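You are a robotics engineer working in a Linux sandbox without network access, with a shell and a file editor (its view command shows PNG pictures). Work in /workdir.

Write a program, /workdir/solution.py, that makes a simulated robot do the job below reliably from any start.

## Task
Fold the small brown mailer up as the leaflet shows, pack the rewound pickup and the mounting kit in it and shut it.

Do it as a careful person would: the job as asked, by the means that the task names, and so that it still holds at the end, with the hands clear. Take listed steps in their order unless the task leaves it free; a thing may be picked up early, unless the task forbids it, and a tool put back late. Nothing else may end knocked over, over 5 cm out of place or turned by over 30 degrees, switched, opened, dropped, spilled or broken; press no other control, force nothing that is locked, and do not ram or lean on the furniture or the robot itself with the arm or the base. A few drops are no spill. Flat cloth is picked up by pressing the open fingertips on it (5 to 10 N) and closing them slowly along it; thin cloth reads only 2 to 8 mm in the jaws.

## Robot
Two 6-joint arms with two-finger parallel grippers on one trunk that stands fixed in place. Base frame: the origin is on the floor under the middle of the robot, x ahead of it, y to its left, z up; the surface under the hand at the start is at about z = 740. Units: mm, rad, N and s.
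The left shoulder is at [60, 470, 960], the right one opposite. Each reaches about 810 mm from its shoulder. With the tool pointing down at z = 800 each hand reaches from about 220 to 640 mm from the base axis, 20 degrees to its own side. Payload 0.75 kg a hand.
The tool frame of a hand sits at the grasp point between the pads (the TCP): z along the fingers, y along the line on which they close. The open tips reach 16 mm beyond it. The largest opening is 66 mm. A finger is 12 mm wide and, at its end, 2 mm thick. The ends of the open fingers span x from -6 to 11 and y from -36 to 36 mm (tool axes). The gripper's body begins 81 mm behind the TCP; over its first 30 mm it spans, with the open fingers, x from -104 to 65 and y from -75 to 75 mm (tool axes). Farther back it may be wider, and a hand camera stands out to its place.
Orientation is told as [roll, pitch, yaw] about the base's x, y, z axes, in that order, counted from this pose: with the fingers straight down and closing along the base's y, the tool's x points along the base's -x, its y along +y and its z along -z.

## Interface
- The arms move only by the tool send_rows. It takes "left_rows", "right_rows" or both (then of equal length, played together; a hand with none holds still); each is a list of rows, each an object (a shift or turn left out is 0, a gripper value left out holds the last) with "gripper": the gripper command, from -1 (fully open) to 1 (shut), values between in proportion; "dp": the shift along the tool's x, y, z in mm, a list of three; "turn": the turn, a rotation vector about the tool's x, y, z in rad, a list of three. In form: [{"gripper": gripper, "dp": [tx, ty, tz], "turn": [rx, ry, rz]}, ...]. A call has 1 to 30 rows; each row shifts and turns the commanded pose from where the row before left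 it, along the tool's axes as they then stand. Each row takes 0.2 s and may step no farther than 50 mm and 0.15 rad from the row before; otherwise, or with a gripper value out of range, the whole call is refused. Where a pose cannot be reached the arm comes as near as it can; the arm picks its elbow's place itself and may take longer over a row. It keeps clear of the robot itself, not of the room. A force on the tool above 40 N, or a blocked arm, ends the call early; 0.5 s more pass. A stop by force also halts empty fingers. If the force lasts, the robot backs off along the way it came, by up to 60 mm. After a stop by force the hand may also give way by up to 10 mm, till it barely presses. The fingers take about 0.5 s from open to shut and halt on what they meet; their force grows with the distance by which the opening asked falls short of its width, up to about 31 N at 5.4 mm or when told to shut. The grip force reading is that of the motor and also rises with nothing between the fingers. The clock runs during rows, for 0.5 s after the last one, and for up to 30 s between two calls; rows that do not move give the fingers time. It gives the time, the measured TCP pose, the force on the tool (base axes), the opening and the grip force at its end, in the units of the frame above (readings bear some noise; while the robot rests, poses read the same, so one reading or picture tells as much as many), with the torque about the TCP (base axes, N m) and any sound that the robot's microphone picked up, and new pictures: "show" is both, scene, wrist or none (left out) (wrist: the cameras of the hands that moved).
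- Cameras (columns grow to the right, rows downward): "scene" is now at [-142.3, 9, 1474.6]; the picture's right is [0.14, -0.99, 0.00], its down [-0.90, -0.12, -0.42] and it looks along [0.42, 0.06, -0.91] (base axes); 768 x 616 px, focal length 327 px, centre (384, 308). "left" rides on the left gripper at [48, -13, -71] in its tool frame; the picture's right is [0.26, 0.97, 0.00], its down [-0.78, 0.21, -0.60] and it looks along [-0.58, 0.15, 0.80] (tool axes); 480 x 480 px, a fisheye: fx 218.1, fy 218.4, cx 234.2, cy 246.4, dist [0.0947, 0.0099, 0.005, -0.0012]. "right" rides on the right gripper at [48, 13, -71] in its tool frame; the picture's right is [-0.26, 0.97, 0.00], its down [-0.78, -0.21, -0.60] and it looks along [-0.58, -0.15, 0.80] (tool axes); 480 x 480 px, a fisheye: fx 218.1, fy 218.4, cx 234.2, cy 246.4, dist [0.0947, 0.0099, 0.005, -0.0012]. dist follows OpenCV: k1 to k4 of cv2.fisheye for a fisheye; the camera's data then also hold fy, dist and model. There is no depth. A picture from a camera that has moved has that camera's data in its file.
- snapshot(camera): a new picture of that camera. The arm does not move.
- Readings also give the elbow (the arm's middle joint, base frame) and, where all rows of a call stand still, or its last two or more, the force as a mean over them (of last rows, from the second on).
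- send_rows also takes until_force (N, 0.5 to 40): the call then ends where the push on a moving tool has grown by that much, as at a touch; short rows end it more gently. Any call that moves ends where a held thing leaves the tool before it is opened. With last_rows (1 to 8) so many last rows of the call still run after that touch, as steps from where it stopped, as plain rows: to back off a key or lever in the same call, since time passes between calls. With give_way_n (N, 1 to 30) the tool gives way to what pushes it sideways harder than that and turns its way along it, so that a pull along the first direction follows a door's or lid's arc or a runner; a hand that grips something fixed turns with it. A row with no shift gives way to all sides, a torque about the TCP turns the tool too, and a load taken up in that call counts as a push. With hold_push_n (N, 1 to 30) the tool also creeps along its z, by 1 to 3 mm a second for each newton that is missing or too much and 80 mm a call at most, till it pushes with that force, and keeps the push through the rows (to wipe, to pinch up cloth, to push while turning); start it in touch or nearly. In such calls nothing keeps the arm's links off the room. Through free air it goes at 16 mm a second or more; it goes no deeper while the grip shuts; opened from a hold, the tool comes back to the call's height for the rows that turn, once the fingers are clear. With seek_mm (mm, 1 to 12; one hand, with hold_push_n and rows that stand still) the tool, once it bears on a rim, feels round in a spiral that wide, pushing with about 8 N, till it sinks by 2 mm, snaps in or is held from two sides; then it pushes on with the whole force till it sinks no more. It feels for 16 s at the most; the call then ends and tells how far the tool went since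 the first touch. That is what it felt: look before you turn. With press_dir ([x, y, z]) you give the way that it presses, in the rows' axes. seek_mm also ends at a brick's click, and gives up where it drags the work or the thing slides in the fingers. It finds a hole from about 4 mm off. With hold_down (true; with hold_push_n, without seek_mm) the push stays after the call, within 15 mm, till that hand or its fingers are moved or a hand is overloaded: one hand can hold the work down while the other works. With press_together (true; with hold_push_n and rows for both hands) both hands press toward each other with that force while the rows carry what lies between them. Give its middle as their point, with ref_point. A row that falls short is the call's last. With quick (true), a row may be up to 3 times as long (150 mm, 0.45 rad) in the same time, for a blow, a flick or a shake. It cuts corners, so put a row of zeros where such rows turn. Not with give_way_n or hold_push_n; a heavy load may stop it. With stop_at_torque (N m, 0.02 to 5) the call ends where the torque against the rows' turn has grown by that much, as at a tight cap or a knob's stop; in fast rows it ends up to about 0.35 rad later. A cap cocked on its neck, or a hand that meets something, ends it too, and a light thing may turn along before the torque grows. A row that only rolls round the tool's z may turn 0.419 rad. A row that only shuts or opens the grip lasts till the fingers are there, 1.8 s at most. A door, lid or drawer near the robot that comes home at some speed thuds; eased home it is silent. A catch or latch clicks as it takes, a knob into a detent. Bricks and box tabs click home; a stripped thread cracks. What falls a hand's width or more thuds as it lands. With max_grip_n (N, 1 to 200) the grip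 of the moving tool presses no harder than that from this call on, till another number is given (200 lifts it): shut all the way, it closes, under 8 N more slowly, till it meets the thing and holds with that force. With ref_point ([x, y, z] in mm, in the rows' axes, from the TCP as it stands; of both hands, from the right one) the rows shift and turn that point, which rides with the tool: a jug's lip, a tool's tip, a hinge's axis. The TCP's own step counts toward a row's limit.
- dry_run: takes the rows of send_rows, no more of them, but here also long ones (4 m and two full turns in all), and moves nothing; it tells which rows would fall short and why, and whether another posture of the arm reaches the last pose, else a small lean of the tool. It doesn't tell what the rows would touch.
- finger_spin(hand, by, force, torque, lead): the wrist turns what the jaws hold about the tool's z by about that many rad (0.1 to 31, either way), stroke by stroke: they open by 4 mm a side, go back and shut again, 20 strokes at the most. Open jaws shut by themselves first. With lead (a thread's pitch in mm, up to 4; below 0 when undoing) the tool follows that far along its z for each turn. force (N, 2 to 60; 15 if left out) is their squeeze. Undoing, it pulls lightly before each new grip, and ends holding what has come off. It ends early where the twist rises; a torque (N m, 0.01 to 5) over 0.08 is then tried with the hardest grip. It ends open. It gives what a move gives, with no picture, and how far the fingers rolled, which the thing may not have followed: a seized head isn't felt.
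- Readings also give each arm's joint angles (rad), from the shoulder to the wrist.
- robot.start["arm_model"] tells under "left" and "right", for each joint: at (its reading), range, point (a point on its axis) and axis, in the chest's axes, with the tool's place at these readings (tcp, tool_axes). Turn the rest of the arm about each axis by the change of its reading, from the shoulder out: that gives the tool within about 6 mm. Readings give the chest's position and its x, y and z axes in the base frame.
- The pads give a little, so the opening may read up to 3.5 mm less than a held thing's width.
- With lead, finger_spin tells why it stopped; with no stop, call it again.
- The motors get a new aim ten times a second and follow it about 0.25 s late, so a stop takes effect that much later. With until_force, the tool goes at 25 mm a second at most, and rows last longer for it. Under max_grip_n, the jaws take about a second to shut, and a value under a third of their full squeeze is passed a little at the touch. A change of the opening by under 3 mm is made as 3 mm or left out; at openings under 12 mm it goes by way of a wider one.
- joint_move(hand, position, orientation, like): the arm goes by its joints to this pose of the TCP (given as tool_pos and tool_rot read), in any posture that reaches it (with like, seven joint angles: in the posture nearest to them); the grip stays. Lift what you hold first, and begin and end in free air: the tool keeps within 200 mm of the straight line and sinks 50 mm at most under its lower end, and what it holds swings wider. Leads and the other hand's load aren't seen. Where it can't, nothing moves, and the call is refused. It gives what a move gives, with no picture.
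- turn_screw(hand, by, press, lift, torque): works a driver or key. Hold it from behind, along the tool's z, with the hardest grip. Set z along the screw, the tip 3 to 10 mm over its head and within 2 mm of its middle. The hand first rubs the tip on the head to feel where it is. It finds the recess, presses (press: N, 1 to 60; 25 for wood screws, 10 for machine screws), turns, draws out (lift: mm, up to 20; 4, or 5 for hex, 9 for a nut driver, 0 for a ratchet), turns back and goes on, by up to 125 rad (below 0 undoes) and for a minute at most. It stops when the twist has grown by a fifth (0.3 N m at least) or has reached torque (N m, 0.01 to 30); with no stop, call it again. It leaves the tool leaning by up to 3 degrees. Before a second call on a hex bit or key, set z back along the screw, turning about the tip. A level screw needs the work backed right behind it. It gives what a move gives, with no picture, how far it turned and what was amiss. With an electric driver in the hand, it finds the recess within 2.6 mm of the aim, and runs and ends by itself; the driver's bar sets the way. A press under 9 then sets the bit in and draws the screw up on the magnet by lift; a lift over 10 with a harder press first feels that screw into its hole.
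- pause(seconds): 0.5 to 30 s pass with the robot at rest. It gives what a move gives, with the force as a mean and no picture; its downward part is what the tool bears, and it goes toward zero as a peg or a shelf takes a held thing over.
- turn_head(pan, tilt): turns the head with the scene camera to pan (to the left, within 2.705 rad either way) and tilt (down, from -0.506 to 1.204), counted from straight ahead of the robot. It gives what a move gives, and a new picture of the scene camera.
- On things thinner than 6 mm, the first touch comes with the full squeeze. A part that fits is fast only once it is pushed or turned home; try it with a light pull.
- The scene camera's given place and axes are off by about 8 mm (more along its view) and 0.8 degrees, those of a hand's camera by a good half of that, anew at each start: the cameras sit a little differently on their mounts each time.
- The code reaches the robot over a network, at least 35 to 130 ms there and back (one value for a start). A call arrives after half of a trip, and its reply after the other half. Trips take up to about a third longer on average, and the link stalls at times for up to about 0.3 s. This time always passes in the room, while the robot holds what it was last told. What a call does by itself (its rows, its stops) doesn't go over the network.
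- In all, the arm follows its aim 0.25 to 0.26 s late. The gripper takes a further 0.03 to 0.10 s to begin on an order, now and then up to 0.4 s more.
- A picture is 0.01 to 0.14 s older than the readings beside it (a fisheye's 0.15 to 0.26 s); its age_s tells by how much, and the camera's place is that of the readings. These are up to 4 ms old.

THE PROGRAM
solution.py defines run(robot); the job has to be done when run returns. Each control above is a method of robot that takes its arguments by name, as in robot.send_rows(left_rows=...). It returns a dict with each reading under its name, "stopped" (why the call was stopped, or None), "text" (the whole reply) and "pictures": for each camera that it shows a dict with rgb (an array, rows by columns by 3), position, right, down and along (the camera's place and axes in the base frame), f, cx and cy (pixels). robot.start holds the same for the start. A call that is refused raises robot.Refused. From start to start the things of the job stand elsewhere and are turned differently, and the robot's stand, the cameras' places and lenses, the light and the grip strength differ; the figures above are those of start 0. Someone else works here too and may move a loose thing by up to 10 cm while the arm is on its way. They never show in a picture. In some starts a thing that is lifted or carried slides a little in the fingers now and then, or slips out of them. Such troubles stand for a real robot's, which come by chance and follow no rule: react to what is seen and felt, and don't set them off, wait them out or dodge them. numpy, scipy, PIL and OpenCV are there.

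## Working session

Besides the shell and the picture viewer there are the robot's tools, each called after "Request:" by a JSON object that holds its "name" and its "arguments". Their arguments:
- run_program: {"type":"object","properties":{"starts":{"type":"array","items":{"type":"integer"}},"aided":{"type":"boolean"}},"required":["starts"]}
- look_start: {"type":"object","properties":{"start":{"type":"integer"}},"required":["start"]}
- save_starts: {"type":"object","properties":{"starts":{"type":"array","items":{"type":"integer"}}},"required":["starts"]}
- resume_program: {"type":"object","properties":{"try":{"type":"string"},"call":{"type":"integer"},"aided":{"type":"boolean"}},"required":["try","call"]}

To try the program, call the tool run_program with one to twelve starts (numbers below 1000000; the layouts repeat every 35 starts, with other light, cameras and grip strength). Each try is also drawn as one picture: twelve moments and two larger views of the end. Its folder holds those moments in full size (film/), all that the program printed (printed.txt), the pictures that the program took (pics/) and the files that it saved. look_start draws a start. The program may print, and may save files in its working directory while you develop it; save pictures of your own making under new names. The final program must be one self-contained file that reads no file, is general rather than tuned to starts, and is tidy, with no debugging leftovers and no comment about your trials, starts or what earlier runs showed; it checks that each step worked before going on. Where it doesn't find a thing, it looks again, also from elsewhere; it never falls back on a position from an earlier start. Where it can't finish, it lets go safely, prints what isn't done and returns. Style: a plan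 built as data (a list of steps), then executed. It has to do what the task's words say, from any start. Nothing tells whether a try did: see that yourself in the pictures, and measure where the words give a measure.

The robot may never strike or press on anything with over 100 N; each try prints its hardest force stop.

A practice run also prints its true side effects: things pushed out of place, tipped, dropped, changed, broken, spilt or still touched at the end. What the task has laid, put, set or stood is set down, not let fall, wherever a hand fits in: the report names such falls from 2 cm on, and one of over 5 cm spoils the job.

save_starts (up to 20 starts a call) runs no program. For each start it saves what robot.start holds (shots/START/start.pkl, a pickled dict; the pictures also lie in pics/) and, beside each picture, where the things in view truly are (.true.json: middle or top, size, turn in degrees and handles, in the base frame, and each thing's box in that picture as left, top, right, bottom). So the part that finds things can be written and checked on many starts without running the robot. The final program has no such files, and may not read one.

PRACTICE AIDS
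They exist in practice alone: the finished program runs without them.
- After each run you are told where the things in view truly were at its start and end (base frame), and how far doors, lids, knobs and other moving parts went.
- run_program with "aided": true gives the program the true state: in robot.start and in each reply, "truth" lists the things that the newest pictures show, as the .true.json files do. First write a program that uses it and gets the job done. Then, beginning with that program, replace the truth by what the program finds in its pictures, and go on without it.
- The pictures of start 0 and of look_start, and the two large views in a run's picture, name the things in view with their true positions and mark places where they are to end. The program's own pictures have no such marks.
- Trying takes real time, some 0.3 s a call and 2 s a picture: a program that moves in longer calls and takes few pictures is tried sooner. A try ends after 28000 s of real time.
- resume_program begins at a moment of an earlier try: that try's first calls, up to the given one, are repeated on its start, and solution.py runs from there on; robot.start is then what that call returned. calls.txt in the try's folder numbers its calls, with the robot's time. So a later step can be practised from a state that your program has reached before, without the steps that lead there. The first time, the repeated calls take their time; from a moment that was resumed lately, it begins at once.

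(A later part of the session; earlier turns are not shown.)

```bash
cd /workdir; cat src/kin.py src/cam.py src/model.py src/body.py
```

```text
import math
import numpy as np
import cv2

SIDE = {"left": 1.0, "right": -1.0}
UPPER = math.hypot(60.0, 300.0)
CRANK = math.atan2(60.0, 300.0)
FOREARM = 300.0
HAND = 199.8
LOW = np.array([-3.054, -1.815, 0.035, -3.054, -1.832, -3.054])
HIGH = np.array([3.054, 1.221, 3.106, 3.054, 2.199, 3.054])
EX, EY, EZ = np.eye(3)


def vec(*a):
    return np.array(a, float)


def unit(v):
    v = np.asarray(v, float)
    return v / (np.linalg.norm(v) + 1e-12)


def rot(axis, angle=1.0):
    return cv2.Rodrigues(np.asarray(axis, float) * angle)[0]


def rotvec(R):
    v = vec(R[2, 1] - R[1, 2], R[0, 2] - R[2, 0], R[1, 0] - R[0, 1]) / 2
    s, c = np.linalg.norm(v), (np.trace(R) - 1) / 2
    if s < 1e-6 and c < 0:
        return cv2.Rodrigues(R)[0].ravel()
    return v * (math.atan2(s, c) / s) if s > 1e-12 else v


def pose(R=None, p=None):
    T = np.eye(4)
    if R is not None:
        T[:3, :3] = R
    if p is not None:
        T[:3, 3] = p
    return T


def inv(T):
    return pose(T[:3, :3].T, -T[:3, :3].T @ T[:3, 3])


def apply(T, p):
    return np.asarray(p, float) @ T[:3, :3].T + T[:3, 3]


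def wrap(a):
    return (a + math.pi) % (2 * math.pi) - math.pi


def read_pose(reply, hand):
    r, p, y = reply[hand + "_tool_rot"]
    R = rot(EZ, y) @ rot(EY, p) @ rot(EX, r) @ np.diag([-1.0, 1.0, -1.0])
    return pose(R, reply[hand + "_tool_pos"])


def read_joints(reply, hand):
    q = np.delete(np.array(reply[hand + "_joint angles"], float), 2)
    q[[0, 3, 5]] *= -SIDE[hand]
    return q


def shoulder(hand):
    return vec(60.0, 470.0 * SIDE[hand], 960.0)


def chain(hand, q):
    """The tool's pose, and each joint's axis and a point on it."""
    R1 = rot(EZ, q[0])
    s = shoulder(hand)
    elbow = s + R1 @ vec(math.sin(q[1] + CRANK), 0, math.cos(q[1] + CRANK)) * UPPER
    R3 = R1 @ rot(EY, q[1] + q[2])
    wrist = elbow + R3[:, 2] * FOREARM
    R4 = R3 @ rot(EZ, q[3])
    R = R4 @ rot(EY, q[4]) @ rot(EZ, q[5])
    axes = np.array([EZ, R1[:, 1], R1[:, 1], R3[:, 2], R4[:, 1], R[:, 2]])
    return pose(R, wrist + R[:, 2] * HAND), axes, np.array([s, s, elbow, wrist, wrist, wrist])


def fk(hand, q):
    return chain(hand, q)[0]


def jacobian(hand, q):
    T, axes, points = chain(hand, q)
    return np.vstack([np.cross(axes, T[:3, 3] - points).T, axes.T])


def ik(hand, T, near=None):
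    """Joint angles for a tool pose, elbow up; they may lie outside the joints' ranges."""
    w = T[:3, 3] - T[:3, 2] * HAND - shoulder(hand)
    r, d = math.hypot(w[0], w[1]), np.linalg.norm(w)
    bend = math.acos(np.clip((d * d - UPPER ** 2 - FOREARM ** 2) / (2 * UPPER * FOREARM), -1, 1))
    lean = math.atan2(r, w[2]) - math.atan2(FOREARM * math.sin(bend), UPPER + FOREARM * math.cos(bend))
    q = np.zeros(6)
    q[:3] = math.atan2(w[1], w[0]), lean - CRANK, bend + CRANK
    M = (rot(EZ, q[0]) @ rot(EY, q[1] + q[2])).T @ T[:3, :3]
    q[3:] = math.atan2(M[1, 2], M[0, 2]), math.acos(np.clip(M[2, 2], -1, 1)), math.atan2(M[2, 1], -M[2, 0])
    if near is not None:
        q[5] = near[5] + wrap(q[5] - near[5])
    return q


class View:
    """A picture with its camera; T places the camera (x right, y down, z along)."""

    def __init__(self, pic):
        self.rgb = np.ascontiguousarray(pic["rgb"])
        U, _, Vt = np.linalg.svd(np.column_stack([pic["right"], pic["down"], pic["along"]]))
        self.T = pose(U @ Vt, pic["position"])
        self.f = vec(pic["f"], pic.get("fy", pic["f"]))
        self.c = vec(pic["cx"], pic["cy"])
        self.dist = pic.get("dist")

    def pixels(self, P):
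        """Pixels of points given in the camera's own frame."""
        P = np.asarray(P, float)
        if self.dist is None:
            return P[..., :2] / np.maximum(P[..., 2:], 1e-3) * self.f + self.c
        r = np.hypot(P[..., 0], P[..., 1]) + 1e-9
        a = np.minimum(np.arctan2(r, P[..., 2]), 1.6)
        k, s = self.dist, a * a
        a = a * (1 + s * (k[0] + s * (k[1] + s * (k[2] + s * k[3]))))
        return P[..., :2] * (a / r)[..., None] * self.f + self.c

    def project(self, P, T=None):
        return self.pixels(apply(inv(self.T if T is None else T), P))

    def rays(self, uv):
        """Unit rays through pixels, in the camera's own frame."""
        m = (np.asarray(uv, float) - self.c) / self.f
        r = np.linalg.norm(m, axis=-1) + 1e-9
        if self.dist is None:
            a = np.arctan(r)
        else:
            k, a = self.dist, r.copy()
            for _ in range(12):
                s = a * a
                a = r / (1 + s * (k[0] + s * (k[1] + s * (k[2] + s * k[3]))))
        return np.concatenate([m * (np.sin(a) / r)[..., None], np.cos(a)[..., None]], axis=-1)


# The blank in its own frame: origin under the base's middle, X to the right, Y toward the lid.
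CARD = 3.0


def mirrored(half):
    return half + [(-x, y) for x, y in half[::-1]]


def cut_out():
    """name: (parent, point on the crease, crease axis, outline)."""
    notch = [(10 * math.cos(a), -110.3 + 10 * math.sin(a)) for a in np.radians([0, 30, 60])]
    corner = [(47 + 19 * math.cos(a), 242.5 + 19 * math.sin(a)) for a in np.radians([0, 22, 45, 68, 90])]
    panels = {
        "base": (None, (0, 0), (1, 0), mirrored([(83.2, -51.5), (83.2, 51.5)])),
        "front": ("base", (0, -51.5), (-1, 0), mirrored(notch[::-1] + [(80, -110.3), (80, -51.5)])),
        "back": ("base", (0, 51.5), (1, 0), mirrored([(80, 51.5), (80, 110.4)])),
        "lid": ("back", (0, 110.4), (1, 0), mirrored([(72, 110.4), (72, 210.1)])),
        "tuck": ("lid", (0, 210.1), (1, 0), mirrored([(66, 210.1)] + corner)),
    }
    ear = [(80, 54.2), (122, 54.2), (126, 58), (126, 92), (102, 106.2), (80, 107.6)]
    wing = [(72, 113), (79, 113.6), (88, 118), (97, 124.5), (107, 135.5), (114, 145), (120.3, 155),
            (120.3, 185), (72, 202)]
    for side, s in (("left", -1), ("right", 1)):
        for name, parent, x, outline in (
                ("outer", "base", 83.2, [(83.2, -52.3), (141.6, -52.3), (141.6, 52.3), (83.2, 52.3)]),
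                ("top", side + " outer", 142.3, [(141.6, -48.3), (149, -48.3), (149, 48.3), (141.6, 48.3)]),
                ("inner", side + " top", 149, [(149, -48.3), (205.7, -45.3), (205.7, 45.3), (149, 48.3)]),
                ("back ear", "back", 80, ear),
                ("front ear", "front", 80, [(x, -y) for x, y in ear[::-1]]),
                ("wing", "lid", 72, wing)):
            panels[side + " " + name] = (parent, (s * x, 0), (0, -s), [(s * x, y) for x, y in outline[::s]])
    return panels


PANELS = cut_out()


def hull_boxes(hand, opening):
    """The gripper as boxes in the tool frame: (low corner, high corner)."""
    y = 13 * -SIDE[hand]
    boxes = [((-36, -75, -111), (18, 75, -81)), ((-30, -32, -215), (26, 32, -111)), ((-104, -22, -140), (-30, 22, -94)),
             ((18, y - 11, -100), (65, y + 11, -68))]
    for s in (-1, 1):
        for h0, h1 in ((0, 8), (8, 20), (20, 35), (35, 55), (55, 75), (75, 97)):
            h = (h0 + h1) / 2
            ys = sorted((s * opening / 2, s * (opening / 2 + min(1.5 + .44 * h, 40))))
            boxes.append(((-5.5 - .13 * h, ys[0], 16 - h1), (5.5 + .2 * h, ys[1], 16 - h0)))
    return np.array(boxes, float)


def frames(M, angles):
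    """Where each panel of the flat blank lies, for fold angles in degrees."""
    F = {}
    for name, (parent, point, axis, _) in PANELS.items():
        if parent is None:
            F[name] = M
        else:
            p, R = vec(*point, CARD / 2), rot(vec(*axis, 0), math.radians(angles.get(name, 0.0)))
            F[name] = F[parent] @ pose(R, p - R @ p)
    return F
```

```bash
cd /workdir; cat src/arm.py src/devrig.py
```

```text
LAG = vec(0.003, 0.0095, 0.0075, 0.002, 0.0035, 0.002)
LAG_BY_LOAD = vec(0.0, 0.00125, 0.0, 0.0, 0.0, 0.0)
SAG = vec(0.0, 0.0029, 0.002, 0.0, 0.007, 0.0)
STIFF = vec(130.0, 185.0, 400.0, 90.0, 110.0, 20.0)
TIP = vec(0.0, 0.0, 16.0)


def weight_torque(hand, q):
    T, axes, points = chain(hand, q)
    links = ((0.8, (points[1] + points[2]) / 2, 2), (0.9, (points[2] + points[3]) / 2, 3),
             (0.9, points[3] + T[:3, 2] * 90, 5))
    torque = np.zeros(6)
    for mass, at, n in links:
        lever = at - points[:n]
        torque[:n] += mass * 9.81e-3 * (axes[:n, 1] * lever[:, 0] - axes[:n, 0] * lever[:, 1])
    return torque


def aim(z, x):
    """Axes of a tool that points along z, with its x as near to x as can be."""
    z = unit(z)
    x = unit(np.asarray(x, float) - z * np.dot(x, z))
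    return np.column_stack([x, np.cross(z, x), z])


def at(R, point, tip=TIP):
    return pose(R, np.asarray(point, float) - R @ tip)


def blend(A, B, t):
    w = rotvec(A[:3, :3].T @ B[:3, :3])
    return pose(A[:3, :3] @ rot(w, t), A[:3, 3] + (B[:3, 3] - A[:3, 3]) * t)


def gap(A, B):
    return np.linalg.norm(A[:3, 3] - B[:3, 3]), np.linalg.norm(rotvec(A[:3, :3].T @ B[:3, :3]))


def line(A, B, step, turn=0.1):
    d, a = gap(A, B)
    n = max(1, math.ceil(max(d / step, a / turn)))
    return [blend(A, B, (i + 1) / n) for i in range(n)]


class Arm:
    """One arm: what its readings truly mean, and which commands bring it where it is wanted."""

    def __init__(self, hand, start):
        self.hand = hand
        self.offset = np.zeros(6)
        self.flex = np.zeros(6)
        self.shift = np.zeros(3)
        self.read(start)
        self.command = read_pose(start, hand)
        self.sag = SAG.copy()
        self.goal = self.now()
        self.grip = -1.0

    def read(self, reply):
        self.q = ik(self.hand, read_pose(reply, self.hand), read_joints(reply, self.hand))
        self.opening = reply[self.hand + "_opening"]
        self.force = vec(*reply[self.hand + "_contact_force"])

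    def true_pose(self, q):
        T = fk(self.hand, q + self.offset + self.flex * weight_torque(self.hand, q))
        T[:3, 3] += self.shift
        return T

    def now(self):
        return self.true_pose(self.q)

    def joints(self, T):
        q = ik(self.hand, pose(T[:3, :3], T[:3, 3] - self.shift)) - self.offset
        q = q - self.flex * weight_torque(self.hand, q)
        q[5] = wrap(q[5])
        return q

    def lag(self, q):
        return LAG + LAG_BY_LOAD * np.abs(weight_torque(self.hand, q))

    def strain(self):
        """How far each joint lies short of its command, the weight's part aside."""
        return wrap(ik(self.hand, self.command) - self.q) + self.sag * weight_torque(self.hand, self.q)

    def commands(self, path, push=None, lead=1.0):
        """Commanded poses along a path: each joint is led by its friction, and by a wanted push."""
        before, out = self.q, []
        side = np.clip(self.strain() / self.lag(self.q), -1, 1)
        for T in path:
            q = self.joints(T)
            side = np.clip(side + (q - before) / (LAG * 0.15), -1, 1)
            c = q + self.lag(q) * side * lead - self.sag * weight_torque(self.hand, q)
            if push is not None:
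                c += jacobian(self.hand, q)[:3].T @ push * 1e-3 / STIFF
            out.append(fk(self.hand, np.clip(c, LOW + 0.005, HIGH - 0.005)))
            before = q
        return out


class Rig:
    def __init__(self, robot):
        self.robot = robot
        self.reply = robot.start
        self.arms = {hand: Arm(hand, robot.start) for hand in SIDE}
        self.clicks = 0

    def take(self, reply):
        self.reply = reply
        self.clicks += sum(row.count("click") for row in reply["text"].splitlines() if row.startswith("heard"))
        for arm in self.arms.values():
            arm.read(reply)

    def wait(self, seconds):
        self.take(self.robot.pause(seconds=seconds))

    def sync(self, hand, T=None):
        """A move by the joints, after which the commanded pose is known."""
        arm = self.arms[hand]
        q = arm.q if T is None else arm.joints(T)
        C = fk(hand, q)
        R = C[:3, :3] @ np.diag([-1.0, 1.0, -1.0])
        angles = [math.atan2(R[2, 1], R[2, 2]), -math.asin(R[2, 0]), math.atan2(R[1, 0], R[0, 0])]
        like = np.insert(q * np.where([1, 0, 0, 1, 0, 1], -SIDE[hand], 1), 2, 0.0)
        arm.command, arm.goal = C, arm.true_pose(q)
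        self.take(self.robot.joint_move(hand=hand, position=C[:3, 3].tolist(), orientation=angles,
                                        like=like.tolist()))

    def play(self, commands, grips=None, rest=0, ramp=False, **options):
        """Sends each hand through its commanded poses, together."""
        grips = grips or {}
        hands = list(dict.fromkeys([*commands, *grips]))
        count = max([len(c) for c in commands.values()] + [1])
        poses = {h: [self.arms[h].command] for h in hands}
        for i in range(count):
            ends = {h: commands[h][min(i, len(commands[h]) - 1)] if h in commands else poses[h][-1] for h in hands}
            parts = max(len(line(poses[h][-1], ends[h], 49.0, 0.147)) for h in hands)
            for h in hands:
                poses[h] += [blend(poses[h][-1], ends[h], (k + 1) / parts) for k in range(parts)]
        moving = len(poses[hands[0]]) - 1
        ramps = {h: np.linspace(self.arms[h].grip if ramp else g, g, moving + 1)[1:] for h, g in grips.items()}
        for h in hands:
            poses[h] += [poses[h][-1]] * rest
        for first in range(0, len(poses[hands[0]]) - 1, 30):
            rows = {}
            for h in hands:
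                part = poses[h][first:first + 31]
                steps = [inv(A) @ B for A, B in zip(part, part[1:])]
                rows[h + "_rows"] = [{"dp": D[:3, 3].tolist(), "turn": rotvec(D[:3, :3]).tolist()} for D in steps]
                for row, grip in zip(rows[h + "_rows"], ramps.get(h, [])[first:]):
                    self.arms[h].grip = row["gripper"] = float(grip)
                self.arms[h].command = part[-1]
            self.take(self.robot.send_rows(**rows, **options))
            if self.reply["stopped"]:
                for arm in self.arms.values():
                    if arm.hand in hands or "measured" in self.reply["stopped"]:
                        arm.command, arm.goal = read_pose(self.reply, arm.hand), arm.now()
                return False
        return True

    def trace(self, paths, push=None, grips=None, **options):
        """Sends each hand along its path of true tool poses."""
        for hand, path in paths.items():
            self.arms[hand].goal = path[-1]
        return self.play({h: self.arms[h].commands(path, push) for h, path in paths.items()}, grips, **options)

    def follow(self, hand, poses, step=12.0, push=None, grip=None, **options):
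        """Straight lines through true tool poses."""
        path = [self.arms[hand].goal]
        for T in poses:
            path += line(path[-1], T, step)
        return self.trace({hand: path[1:]}, push, None if grip is None else {hand: grip}, **options)

    def travel(self, hand, T, grip=None):
        """Through free air, joint by joint."""
        arm = self.arms[hand]
        a, b = arm.q, arm.joints(T)
        n = max(len(line(arm.now(), T, 42.0, 0.135)), math.ceil(abs(b[5] - a[5]) / 0.135))
        path = [arm.true_pose(a + (b - a) * (i + 1) / n) for i in range(n - 1)] + [T]
        return self.trace({hand: path}, None, None if grip is None else {hand: grip})

    def relax(self, hand, push=None):
        """Commands the place where the arm stands, so that it presses with the given push only."""
        arm = self.arms[hand]
        arm.goal = arm.now()
        return self.play({hand: arm.commands([arm.goal], push, lead=0.0)})

    def settle(self, hand, within=1.2, tries=3):
        """Takes out what is left between the tool and its goal."""
        arm = self.arms[hand]
        for _ in range(tries):
            if np.linalg.norm(apply(arm.now(), TIP) - apply(arm.goal, TIP)) < within:
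                return True
            miss = arm.joints(arm.goal) - arm.q
            strain, lag = arm.strain(), arm.lag(arm.q)
            turning = (miss * strain < 0.3 * lag * np.abs(miss)) & (np.abs(miss) > 0.0015)
            step = miss + np.where(turning, np.sign(miss) * lag * 0.9 - strain, 0)
            self.play({hand: [fk(hand, ik(hand, arm.command) + step)]})
        return False


def jaws(opening):
    return 1.0 - opening / 33.0


import pickle, base64, itertools
CAL7 = {'left': ([0.96, -0.34, -1.33, -2.85, -6.03, 5.51], [0, -0.01, .38, 1.0, -1.42, 0], [-13.05, -2.36, -1.88]),
        'right': ([-0.13, -1.85, 1.13, -1.99, -1.3, 1.97], [0, .09, .18, -.43, -.47, 0], [-3.08, 6.7, -3.44])}
PART = ['rail', 'motor', 'd405', 'cam'] + ['%s%d' % (s, i) for s in '-+' for i in range(6)]


OTHER = {'left': 'right', 'right': 'left'}


class Failed(Exception):
    pass


def short(n):
    return ''.join(w[0] for w in n.split()) if ' ' in n else n


def tname(n):
    return n.replace('small brown mailer', '').replace(' wall', '').replace(' lid', ' ' if 'wing' in n else ' lid').replace(' flap', '').strip().replace('  ', ' ')


def cloud(outline):
    o = np.array(outline, np.float32)
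    g = [(x, y) for x in np.arange(o[:, 0].min() + 2, o[:, 0].max(), 5) for y in np.arange(o[:, 1].min() + 2, o[:, 1].max(), 5)
         if cv2.pointPolygonTest(o, (float(x), float(y)), False) >= 0]
    for a, b in zip(o, np.roll(o, -1, 0)):
        g += list(np.linspace(a, b, int(np.linalg.norm(a - b) / 3) + 2))
    return np.c_[np.array(g), np.full(len(g), 1.5)]


CLOUD = {n: cloud(p[3]) for n, p in PANELS.items()}


def box_gap(boxes, P):
    d = np.maximum(boxes[:, None, 0] - P, P - boxes[:, None, 1])
    return np.where(d.max(-1) < 0, d.max(-1), np.linalg.norm(np.maximum(d, 0), axis=-1)).min(1)


def clashes(hand, T, opening, F, other=None, near=3):
    B, out = hull_boxes(hand, opening), []
    for n, C in (CLOUD.items() if F else ()):
        g = box_gap(B, apply(inv(T) @ F[n], C))
        if g.min() < near:
            out.append('%s/%s' % (short(n), PART[g.argmin()]))
    K = apply(T, np.array([list(itertools.product(*zip(*b))) for b in B[:4]]))
    if K[..., 2].min() < 748:
        out.append('TABLE%.0f' % (K[..., 2].min() - 740))
    p = np.maximum(K[..., 0] - 170, K[..., 2] - 833).min()
    if p < 25:
        out.append('PLATE%.0f' % p)
    if other:
        O = np.vstack([np.array(list(itertools.product(*[np.linspace(l, h, 5) for l, h in zip(*b)]))) for b in hull_boxes(other[0], other[2])])
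        g = box_gap(B, apply(inv(T) @ other[1], O))
        if g.min() < 22:
            out.append('HAND%.0f' % g.min())
    return out


class DevRig(Rig):
    def __init__(self, robot):
        Rig.__init__(self, robot)
        self.log, self.tag, self.truth, self.calls, self.step, self.memo = [], '', {}, 0, 0, {}
        self.out = open('out.txt', 'w')
        self.see(robot.start)
        self.box = self.angles = None
        self.shown = {}
        if STATE and robot.start.get('time', 1) > 0:
            arms, self.truth, self.calls, self.step, self.memo, self.box, self.angles = pickle.loads(base64.b64decode(STATE))
            for h in SIDE:
                self.arms[h].__dict__.update(arms[h])

    def state(self):
        return pickle.dumps(({h: a.__dict__ for h, a in self.arms.items()}, self.truth, self.calls, self.step, self.memo, self.box, self.angles))

    def say(self, *a):
        print(*a, file=self.out, flush=True)

    def cal7(self):
        for h, (o, f, s) in CAL7.items():
            a = self.arms[h]
            a.offset, a.flex, a.shift = vec(*o) * .01, vec(*f) * .01, vec(*s)
            a.goal = a.now()

    def see(self, r):
        for t in r.get('truth') or []:
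            self.truth[tname(t['name'])] = dict(t, call=self.calls)

    def take(self, reply):
        Rig.take(self, reply)
        self.calls += 1
        self.see(reply)
        d = {k: v for k, v in reply.items() if k != 'pictures'}
        d.update(tag=self.tag, n=self.calls, cmd={h: a.command.copy() for h, a in self.arms.items()},
                 goal={h: a.goal.copy() for h, a in self.arms.items()}, now={h: a.now() for h, a in self.arms.items()})
        self.log.append(d)
        extra = [l[:150] for l in reply['text'].split('\n') if not l.startswith(('left', 'right', 'chest', 'head', 'truth', 'time', 'stop'))]
        if reply['stopped'] or extra:
            self.say('   !!', self.calls, (reply['stopped'] or '')[:90], extra)

    dry = False

    def trace(self, paths, push=None, grips=None, **options):
        notes = {}
        F = frames(self.box, self.angles)
        for h, path in paths.items():
            a, o = self.arms[h], self.arms[OTHER[h]]
            op = a.opening if h not in (grips or {}) else (1 - grips[h]) * 33
            for i, T in enumerate(path):
                O = paths[o.hand][min(i, len(paths[o.hand]) - 1)] if o.hand in paths else o.goal
                for c in clashes(h, T, op, F if self.dry else None, (o.hand, O, o.opening)):
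                    k = c.rstrip('-0123456789') if c[0].isupper() else c.split('/')[0] + '/' + (c.split('/')[1] if c[-1] not in '0123' else 'finger')
                    if not k.endswith('finger'):
                        notes[h[0] + ':' + k] = min(notes.get(h[0] + ':' + k, 99), float(c[len(k):]) if c[0].isupper() else 0)
                q = a.joints(T)
                if gap(a.true_pose(q), T)[0] > 1.5 or q[2] < .3:
                    notes[h[0] + ':REACH'] = q[2]
                for j in np.flatnonzero((q < LOW + .06) | (q > HIGH - .06)):
                    notes[h[0] + ':JOINT%d' % j] = q[j]
                if q[4] < .2:
                    notes[h[0] + ':WRIST'] = q[4]
        if notes:
            import sys
            f = sys._getframe(1)
            while f.f_code.co_name in ('follow', 'travel'):
                f = f.f_back
            key = (self.step, f.f_lineno)
            if key not in self.memo:
                self.say('   ?? %s:%d' % (f.f_code.co_name, f.f_lineno), ' '.join('%s %.2g' % kv for kv in notes.items()))
            self.memo[key] = 1
        return Rig.trace(self, paths, push, grips, **options)

    def expect(self, **angles):
        self.angles.update({k.replace('_', ' '): v for k, v in angles.items()})

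    def need(self, ok, what=''):
        if not ok and not self.dry:
            raise Failed(what)

    def snap(self, *cams):
        for c in cams:
            r = self.robot.snapshot(camera=c)
            self.calls += 1
            self.see(r)
            self.log.append(dict(tag=self.tag, n=self.calls, pics=r['pictures'], truth=r.get('truth'), q={h: a.q.copy() for h, a in self.arms.items()},
                                 open={h: a.opening for h, a in self.arms.items()}, now={h: a.now() for h, a in self.arms.items()}))

    def M(self):
        t = self.truth['']
        piv = {'front': (0, -51.5), 'back': (0, 51.5), 'left outer': (-83.2, 0), 'right outer': (83.2, 0)}
        A, B = [(0, 0)], [t['centre'][:2]]
        yaws = [math.radians(t['yaw'])]
        for n, p in piv.items():
            u = self.truth.get(n)
            if u and u['call'] == t['call']:
                A.append(p), B.append(u['pivot'][:2])
                yaws.append(yaws[0] + wrap(math.atan2(u['axis'][1], u['axis'][0]) - math.atan2(PANELS[n][2][1], PANELS[n][2][0]) - yaws[0]))
        R = rot(EZ, (yaws[0] + np.mean(yaws[1:] or yaws)) / 2)
        return pose(R, [*(np.array(B) - np.array(A) @ R[:2, :2].T).mean(0), 740])

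    def true_angles(self):
        return {**dict.fromkeys(PANELS, 0.0), **{n: t['now'] for n, t in self.truth.items() if 'now' in t}}

    def look(self, *cams):
        self.snap(*(cams or ('scene',)))
        self.box, self.angles = self.M(), self.true_angles()

    def rep(self, tag, hand, finger=0):
        a, M = self.arms[hand], self.M()
        f = lambda T: apply(inv(M) @ T, TIP + EY * finger * a.opening / 2)
        ang = {n: t['now'] for n, t in self.truth.items() if abs(t.get('now', 0) - self.shown.get(n, 0)) > 2.5}
        self.shown.update(ang)
        b = self.truth['']
        I = lambda v: ' '.join('%.0f' % x for x in v)
        o = self.arms[OTHER[hand]]
        c = clashes(hand, a.now(), a.opening, frames(M, self.true_angles()), (o.hand, o.now(), o.opening))
        self.say('%3d %-7s %s at %s err %s F %s op %.0f/%.0f |' % (self.calls, tag, hand[0], I(f(a.now())), I(M[:3, :3].T @ (apply(a.now(), TIP) - apply(a.goal, TIP))), I(M[:3, :3].T @ a.force), a.opening, self.reply[hand + '_gripper_force']),
                 ' '.join('%s=%.0f' % (short(k), v) for k, v in sorted(ang.items())), '|', I(M[:2, 3]), '%.0f' % b['yaw'], b.get('tilt') or '', ' '.join(c))
        if tag not in ('drag', 'slide') and (gap(M, self.box)[0] > 24 or gap(M, self.box)[1] > .2):
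            raise Failed('blank moved')

    def save(self):
        pickle.dump(self.log, open('log.pkl', 'wb'))

    def steps(self, steps):
        while self.step < len(steps):
            f, *args = steps[self.step]
            self.tag = '%d %s' % (self.step, f.__name__)
            self.say('--', self.tag, args, 'from call', self.calls, 't', self.reply.get('time'))
            f(self, *args)
            self.step += 1
            self.log.append(dict(call=self.calls, state=self.state(), tag=self.tag))


def run(robot):
    G = DevRig(robot)
    try:
        G.steps(STEPS)
    except Failed as e:
        G.say('FAILED', e)
        G.snap('scene', 'left', 'right')
    finally:
        G.save()
```

```bash
cd /workdir; cat src/e7.py
```

```text
rad = math.radians
cos = lambda t: math.cos(rad(t))
sin = lambda t: math.sin(rad(t))
OUT, BACK, UP = EX, EY, EZ


def lean(out=0.0, back=0.0):
    """The fingers' direction when the hand leans outward and toward the lid by these angles."""
    a = math.hypot(out, back) + 1e-9
    return -vec(out / a * sin(a), back / a * sin(a), cos(a))


def own(G, hand, v):
    return G.box[:3, :3] @ (np.asarray(v, float) * vec(-SIDE[hand], 1, 1))


def put(G, hand, point, z, x, finger=None, opening=0.0):
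    """Tool pose, told in the mailer's frame with X toward the hand's own side."""
    R = aim(own(G, hand, z), own(G, hand, x))
    tip = TIP if finger is None else TIP + EY * np.sign(R[:, 1] @ own(G, hand, finger)) * opening / 2
    return at(R, G.box[:3, 3] + own(G, hand, point), tip)


def moved(T, d):
    return pose(None, d) @ T


def which(G, hand, d):
    return np.sign(G.arms[hand].goal[:3, 1] @ own(G, hand, d))


def begin(G):
    G.cal7()
    G.look()
    for h in SIDE:
        G.sync(h, at(aim(-EZ, -EY * SIDE[h]), (330, 230 * SIDE[h], 900)))


def slide(G, hand, A, B, z, push=8):
    """A, B: tool poses with the tips on the table's level."""
    G.travel(hand, moved(A, EZ * (z + 40)), grip=-1)
    G.follow(hand, [moved(A, EZ * (z + 10))], step=15)
    G.follow(hand, [moved(A, EZ * (z - 3))], step=5)
    G.follow(hand, [moved(B, EZ * (z - 2))], step=10, push=-EZ * push); G.rep('slide', hand)
    G.follow(hand, [moved(B, EZ * (z + 70))], step=25)


def board(G, y):
    p, k = G.truth['rewound pickup'], G.truth['mounting kit']
    u = unit(vec(*p['centre']) - k['centre']) * vec(1, 1, 0)
    c = vec(*k['centre'][:2], 740) + u * 45
    R = aim(-EZ, u * np.sign(u[1]))
    slide(G, 'right', at(R, c), at(R, (c[0], y, 740)), 8)
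    G.look()
    G.say([G.truth[n]['centre'] + [G.truth[n]['yaw']] for n in ('rewound pickup', 'mounting kit')])


def drag(G, x, y, yaw, pin=(103, 80)):
    W = pose(rot(EZ, rad(yaw)), (x, y, 740))
    for _ in range(3):
        G.look()
        if gap(G.box, W)[0] < 10 and gap(G.box, W)[1] < .06:
            break
        P = lambda h, M, z: at(aim(vec(0, -.55 * SIDE[h], -1), EY * -SIDE[h]), apply(M, (-SIDE[h] * pin[0], pin[1], z)))
        for h in SIDE:
            G.travel(h, P(h, G.box, 30), grip=1)
        G.trace({h: line(G.arms[h].goal, P(h, G.box, 2), 6) for h in SIDE})
        n = len(line(G.box, W, 8, .04))
        G.trace({h: [P(h, blend(G.box, W, (i + 1) / n), 3) for i in range(n)] for h in SIDE}, -EZ * 6); G.rep('drag', 'left')
        G.box = W
        G.trace({h: line(G.arms[h].goal, P(h, W, 50), 20) for h in SIDE})


def ready(G, hand, x=BACK):
    G.travel(hand, put(G, hand, (190, -10, 120), lean(20), x))


def hold(G, hand, X, Y, z, x, opening=0):
    a = G.arms[hand]
    if apply(a.goal, TIP)[2] < 755:
        unhold(G, hand, 15)
    low = 5.5 * abs(put(G, hand, (0, 0, 0), z, x)[2, 0])
    P = lambda h: put(G, hand, (X, Y, h + low), z, x)
    G.travel(hand, moved(P(10), own(G, hand, -z * 25)), grip=jaws(opening))
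    G.follow(hand, [P(10), P(2)], step=6)
    G.relax(hand, -EZ * 20); G.rep('hold', hand)
    G.need(apply(a.now(), TIP)[2] < 740 + 8 + low, 'hold')


def unhold(G, hand, far=70):
    a = G.arms[hand]
    G.follow(hand, [moved(a.goal, EZ * 10), moved(a.goal, EZ * 10 - a.goal[:3, 2] * far)], step=20)


JAW = 42


def scoop(G, hand, panel, edge, d, x, r, top, press=11, clear=5, done=None):
    """The outer finger presses on a flat panel's edge and takes it up along its arc by friction."""
    a, d = G.arms[hand], unit(vec(*d, 0))
    P = lambda p, o=JAW: put(G, hand, vec(*edge, 0) + p, d * sin(4) - UP * cos(4), x, -d, o)
    arc = lambda t, less: d * r + (UP * sin(t) - d * cos(t)) * (r - less)
    for attempt in range(5):
        G.look()
        if done() if done else G.angles[panel] > .3 * (top - 11):
            return
        wide = 66
        G.travel(hand, P(UP * 25 - d * clear, wide), grip=jaws(wide))
        f = which(G, hand, -d)
        G.follow(hand, [P(UP * 10 - d * clear, wide), P(UP * -2 - d * clear, wide)], step=4)
        G.relax(hand, -EZ * 4); G.rep('down', hand, f)
        G.play({}, {hand: jaws(JAW)}, rest=1)
        G.follow(hand, [P(arc(0, press) - UP * 2)], step=6)
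        s, backs = 0.0, []
        while s < r * rad(top):
            s += min(3 + s / 6, 10)
            t = math.degrees(s / r)
            G.follow(hand, [P(arc(t, np.interp(t, [20, 70], [press, press / 2])))], step=4)
            backs.append((a.now()[:3, 3] - a.goal[:3, 3]) @ own(G, hand, UP * sin(t) - d * cos(t)))
            if t < 30 and backs[-1] < 2.5 and not G.dry:
                break
        G.say('      pushed back', *['%.0f' % b for b in backs]); G.rep('lifted', hand, f)
        G.follow(hand, [P(arc(t, -12)), P(arc(t, -12) + UP * 15)], step=8); G.rep('let go', hand, f)
        G.expect(**{panel: .55 * (t - 11)})
    G.need(False, 'scoop')


def ear_grip(G, hand, s, t, deep=11, L=47):
    """Tool pose astride the ear of the back (s=1) or front wall, which is raised by t."""
    u, w = vec(0, s * cos(t), sin(t)), -lean(L)
    e = unit(w - u * (u @ w))
    return put(G, hand, vec(80, s * 51.5, 1.5) + e * 35 + u * 24 - w * deep, -w, u)


def lift_ear(G, hand, wall):
    s = 1 if wall == 'back' else -1
    scoop(G, hand, '%s %s ear' % (hand, wall), (126, 76 * s), (-1, 0), -BACK, 46, 75)


def fold_wall(G, hand, wall, to=178):
    a, s = G.arms[hand], 1 if wall == 'back' else -1
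    G.look()
    P = lambda t, deep=11: ear_grip(G, hand, s, t, deep)
    G.travel(hand, moved(P(0, -35), EZ * 10), grip=jaws(26))
    G.follow(hand, [P(0, -22), P(0)], step=8); G.rep('astride', hand)
    G.play({}, {hand: 1}, rest=3); G.rep('pinch', hand)
    for ts in (np.linspace(5, 45, 6), np.linspace(52, 90, 6), np.linspace(97, 125, 4), np.linspace(130, to, 6)):
        G.follow(hand, [P(t) for t in ts], step=6); G.rep('over', hand)
    G.wait(10)
    G.follow(hand, [P(t) for t in np.linspace(to, 88, 8)], step=6); G.rep('back', hand)
    G.play({}, {hand: jaws(30)}, rest=1); G.rep('open', hand)
    G.follow(hand, [P(88, -60)], step=20); G.rep('off', hand)
    G.expect(**{wall: 88, '%s %s ear' % (hand, wall): -5})
    G.look()


def sweep_ear(G, hand, wall, to=143):
    s, name = 1 if wall == 'back' else -1, '%s %s ear' % (hand, wall)
    G.look()
    t = G.angles[wall]

    def P(phi, up=0.0):
        t1 = np.interp(phi, [10, 50, 110, 140], [t, t + 5, t + 5, t - 2])
        u, inward = vec(0, s * cos(t1), sin(t1)), vec(0, -s * sin(t1), cos(t1))
        e, m = OUT * cos(phi) + inward * sin(phi), OUT * sin(phi) - inward * cos(phi)
        front = np.interp(phi, [30, 130], [0, 17]) if s > 0 else 0
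        return put(G, hand, vec(80, s * 51.5, 1.5 + up) + u * 13 + e * 35 + m * (2.5 + 4.5 * abs(cos(phi))), lean(45, -front), BACK)
    phi = G.angles[name] - 28
    back = lambda T, d: moved(T, -T[:3, 2] * d)
    G.travel(hand, back(P(phi), 50), grip=1)
    G.follow(hand, [P(phi)], step=12); G.rep('behind', hand)
    for ps in (np.linspace(phi, 60, 7)[1:], np.linspace(72, to, 7)):
        G.follow(hand, [P(p) for p in ps], step=8); G.rep('sweep', hand)
    G.wait(10)
    G.follow(hand, [P(p) for p in np.linspace(to, 70, 6)] + [back(P(70), 70)], step=15); G.rep('off', hand)
    G.expect(**{name: 87})


def prop_wall(G, hand, wall):
    G.look()
    t = G.angles[wall]
    if wall == 'front':
        P = lambda t, off: put(G, hand, (66, -51.5 - 42 * cos(t) - off, 42), lean(45, -5), BACK)
    else:
        P = lambda t, off: put(G, hand, (104, 51.5 + 112 * cos(t) + off, 112), lean(45), BACK)
    back = lambda T, d: moved(T, -T[:3, 2] * d)
    G.travel(hand, back(P(t, 24), 50), grip=1)
    G.follow(hand, [P(t, 24), P(96, 8)], step=8); G.rep('prop', hand)
    G.wait(3)
    G.follow(hand, [P(90, 24), back(P(90, 24), 50)], step=12); G.rep('off', hand)
    G.expect(**{wall: 88})


def lift_side(G, hand):
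    scoop(G, hand, hand + ' inner', (205.7, -22), (-1, 0), BACK, 60, 75, done=lambda: sum(G.angles[hand + k] for k in (' outer', ' top', ' inner')) > 18)


def side_point(a, b, c, rho, off):
    """A point off the inner wall's outer face, for the angles of the side's three creases."""
    d = lambda t: vec(cos(t), 0, sin(t))
    return vec(83.2, 0, 1.5) + d(a) * 59.1 + d(a + b) * 6.7 + d(a + b + c) * rho + d(a + b + c - 90) * off


def roll_side(G, hand):
    G.look()
    a0, b0, c0 = (G.angles[hand + k] for k in (' outer', ' top', ' inner'))
    P = lambda X, z, out, front, o=0.0: put(G, hand, (X, front / 5, z), lean(out, -front), -BACK, -OUT, o)
    X0, _, z0 = side_point(a0, b0, c0, 59, 0)
    X0, z0 = X0 + 6, max(z0 - 25, 7)
    G.travel(hand, P(X0 + 30, z0 + 40, 47, 0), grip=1)
    G.follow(hand, [P(X0, z0, 47, 0)]); G.rep('before', hand)
    G.follow(hand, [P(185, 13, 47, 0), P(152, 19, 47, 0)], step=7); G.rep('up', hand)
    G.follow(hand, [P(141, 42, 45, 0), P(119, 63, 38, 0)], step=7); G.rep('up', hand)
    wide = 34
    a = G.arms[hand]
    for X, z, out, front, o in ((96, 71, 28, 0, 14), (80, 72, 22, 5, 28), (71, 68, 20, 8, 28), (68, 60, 17, 11, 25), (68, 52, 14, 14, 24), (67, 44, 8, 20, 24), (65, 24, 0, 26, 24)):
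        G.follow(hand, [P(X, z, out, front, o)], step=5, grip=jaws(o), ramp=True); G.rep('roll', hand, which(G, hand, -OUT))
        G.need(gap(G.arms[hand].now(), G.arms[hand].goal)[0] < 16)
    G.wait(10)
    z, clicks = apply(a.now(), TIP)[2] - 740, G.clicks
    G.follow(hand, [P(73, z + 4, 0, 26, 12)], step=1, grip=1, ramp=True, rest=3); G.rep('shut', hand)
    G.need(a.opening < 11, 'squeeze')
    out = own(G, hand, OUT) * 10
    G.follow(hand, [P(75, z + 2, -4, 26, 24)], step=2, grip=jaws(24), ramp=True, push=out); G.rep('lean', hand)
    G.follow(hand, [P(75, 6, -4, 26, 24)], step=3, push=out); G.rep('drag', hand)
    G.follow(hand, [P(67, 12, 0, 26, 24), P(67, 75, 0, 26, 24)], step=10); G.rep('off', hand)
    if G.clicks == clicks:
        G.follow(hand, [P(62, 70, 30, 12, 46), P(66, 47, 30, 12, 46)], step=6, grip=jaws(46)); G.rep('knuckle', hand)
        G.relax(hand, -EZ * 12); G.rep('press', hand)
        G.follow(hand, [P(62, 75, 30, 12, 46)], step=10); G.rep('off', hand)
    G.expect(**{hand + k: 90 for k in (' outer', ' top', ' inner')})


def hold_front(G, hand):
    G.look()
    P = lambda d: moved(put(G, hand, (36, -53, 46), lean(45), -OUT), EZ * d)
    G.travel(hand, P(40), grip=jaws(24))
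    G.follow(hand, [P(0)], step=8); G.rep('astride', hand)
    G.play({}, {hand: 1}, rest=3); G.rep('pinch', hand)
    G.relax(hand, -EZ * 10); G.rep('hold', hand)


def free_front(G, hand):
    G.relax(hand)
    G.play({}, {hand: jaws(13)}, rest=1)
    a = G.arms[hand]
    G.follow(hand, [moved(a.goal, EZ * 15 - a.goal[:3, 2] * 15), moved(a.goal, EZ * 20 - a.goal[:3, 2] * 100)], step=15); G.rep('free', hand)


def sweep_wing(G, hand, to=160):
    name = hand + ' wing'
    G.look()

    def P(phi):
        e, m = OUT * cos(phi) - BACK * sin(phi), OUT * sin(phi) + BACK * cos(phi)
        return put(G, hand, vec(72, 52.5 - 3 * cos(phi) * (phi > 10), 94) + e * 31 + m * (2.5 + 4.5 * abs(cos(phi))), lean(58), -BACK)
    phi = G.angles[name] - 30
    back = lambda T, d: moved(T, -T[:3, 2] * d)
    G.travel(hand, back(P(phi), 60), grip=1)
    G.follow(hand, [P(phi)], step=12); G.rep('behind', hand)
    for ps in (np.linspace(phi, 30, 5)[1:], np.linspace(40, 80, 4), np.linspace(92, to, 5)):
        G.follow(hand, [P(p) for p in ps], step=8); G.rep('sweep', hand)
    G.wait(10)
    G.follow(hand, [P(p) for p in np.linspace(to, 75, 6)] + [back(P(75), 70)], step=15); G.rep('off', hand)
    G.expect(**{name: 87})


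def park(G, hand):
    G.travel(hand, at(aim(-EZ, -EY * SIDE[hand]), (330, 260 * SIDE[hand], 900)))


def pack(G, name, X, force):
    hand, a = 'right', G.arms['right']
    G.look()
    t = G.truth[name]
    width = t['size'][1]
    u = vec(cos(t['yaw']), sin(t['yaw']), 0)
    u = u * np.sign(u @ vec(1, .3, 0))
    A = at(aim(u * sin(20) - EZ * cos(20), u), (*t['centre'][:2], 753))
    if G.dry:
        A[1, 3] -= 130
    G.travel(hand, moved(A, EZ * 60), grip=jaws(width + 24))
    G.follow(hand, [moved(A, EZ * 20), A], step=8); G.settle(hand); G.rep('astride', hand)
    G.play({}, {hand: 1}, rest=5, max_grip_n=force); G.rep('grip', hand)
    G.follow(hand, [moved(A, EZ * 75)], step=15); G.rep('lift', hand)
    B = put(G, hand, (X, 3, 8), lean(0, -20), BACK)
    via = [moved(B, own(G, hand, d)) for d in ((130 - X, -50, 80), (0, -50, 78), (0, -3, 76))]
    G.travel(hand, via[0])
    G.follow(hand, via[1:], step=25); G.rep('above', hand)
    G.follow(hand, [moved(B, EZ * 10)], step=10); G.settle(hand)
    G.follow(hand, [moved(B, -EZ * 1.5)], step=4); G.rep('down', hand)
    G.play({}, {hand: jaws(width + 8)}, rest=2, max_grip_n=200)
    G.follow(hand, [moved(B, EZ * 25), moved(B, own(G, hand, (0, -15, 66))), via[1], via[0]], step=20); G.rep('off', hand)
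    G.look()
    G.say(name, apply(inv(G.box), G.truth[name]['centre']).round(), G.truth[name]['yaw'], G.truth[name]['tilt'])


def tuck_grip(G, hand, lid, tuck, deep=9):
    t = G.angles['back'] + lid
    hinge = vec(0, 51.5, 1.5) + vec(0, cos(G.angles['back']), sin(G.angles['back'])) * 58.9 + vec(0, cos(t), sin(t)) * 99.7
    e = vec(0, cos(t + tuck), sin(t + tuck))
    return put(G, hand, hinge + e * 24 + OUT * (66 - deep), -OUT * cos(10) + e * sin(10), e)


def fold_tuck(G):
    hand, other = 'left', 'right'
    G.look()
    t0 = G.angles['lid']
    P = lambda lid, tuck, deep=9: tuck_grip(G, hand, lid, tuck, deep)
    G.travel(hand, P(t0, 0, -60), grip=jaws(30))
    G.follow(hand, [P(t0, 0)], step=10); G.settle(hand); G.rep('astride', hand)
    G.play({}, {hand: 1}, rest=3); G.rep('pinch', hand)
    G.follow(hand, [P(t0 + t / 6, t) for t in np.linspace(8, 90, 11)], step=8); G.rep('twist', hand)
    G.expect(lid=15, tuck=90)
    free_front(G, other)
    G.follow(hand, [P(t, 90) for t in np.linspace(20, 50, 7)], step=6); G.rep('lower', hand)
    G.wait(4)
    G.follow(hand, [P(t, 25 + 1.3 * t) for t in np.linspace(46, 26, 4)], step=8); G.rep('back', hand)
    G.play({}, {hand: jaws(16)}, rest=1); G.rep('open', hand)
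    G.follow(hand, [P(26, 59, -50)], step=12); G.rep('away', hand)
    G.expect(lid=26, tuck=55)


def backstop(G, hand):
    G.look()
    ready(G, hand, -OUT)
    P = lambda off: put(G, hand, (24, 55 + off, 38), lean(52, 29), OUT)
    G.travel(hand, moved(P(0), own(G, hand, (170, -20, 70))), grip=1)
    G.follow(hand, [moved(P(20), own(G, hand, (70, 0, 20))), P(15), P(-1)], step=15); G.rep('stop', hand)


def shut(G, hand):
    G.look()
    u, n = lambda t: vec(0, -sin(t), cos(t)), lambda t: vec(0, cos(t), sin(t))
    hinge, wide = vec(-26, 51, 60.4), 41

    def P(Y, z, lid, wide=wide):
        p = vec(hinge[0], Y, z)
        tilt = next(t for t in range(60) if (p + n(t) * wide - hinge) @ n(lid) > 0)
        return put(G, hand, p, lean(max(8, 18 - tilt / 2), -tilt), OUT, -BACK, wide)
    t0, p0 = G.angles['lid'], G.angles['tuck']
    _, Y, z = hinge + u(t0) * 99.7 + u(t0 + p0) * 32
    G.travel(hand, moved(P(Y, z + 25, t0), own(G, hand, OUT) * 130), grip=jaws(wide))
    f = which(G, hand, -BACK)
    G.follow(hand, [P(Y, z + 25, t0)], step=35)
    for Y, z, lid in ((Y, z, t0), (-39, 123, 39), (-38, 106, 44), (-33, 96, 48), (-34, 83, 57), (-36, 75, 67), (-50, 71, 76)):
        G.expect(lid=lid, tuck=110)
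        G.follow(hand, [P(Y, z, lid)], step=4); G.rep('close', hand, f)
    Q = lambda Y, z: put(G, hand, (hinge[0], Y, z), lean(12, -8), OUT, BACK, 60)
    G.follow(hand, [Q(-16, 70)], step=2, grip=jaws(60), ramp=True); G.rep('wide', hand, -f)
    G.follow(hand, [Q(-17, 60)], step=4); G.rep('press', hand, -f)
    G.relax(hand, -EZ * 12); G.rep('home', hand, -f)
    G.wait(10)
    G.follow(hand, [Q(-17, 130)], step=12); G.rep('off', hand, -f)
    G.expect(lid=90, tuck=90)
    G.wait(10)
    G.look('scene', 'left', 'right'); G.rep('end', hand)
```

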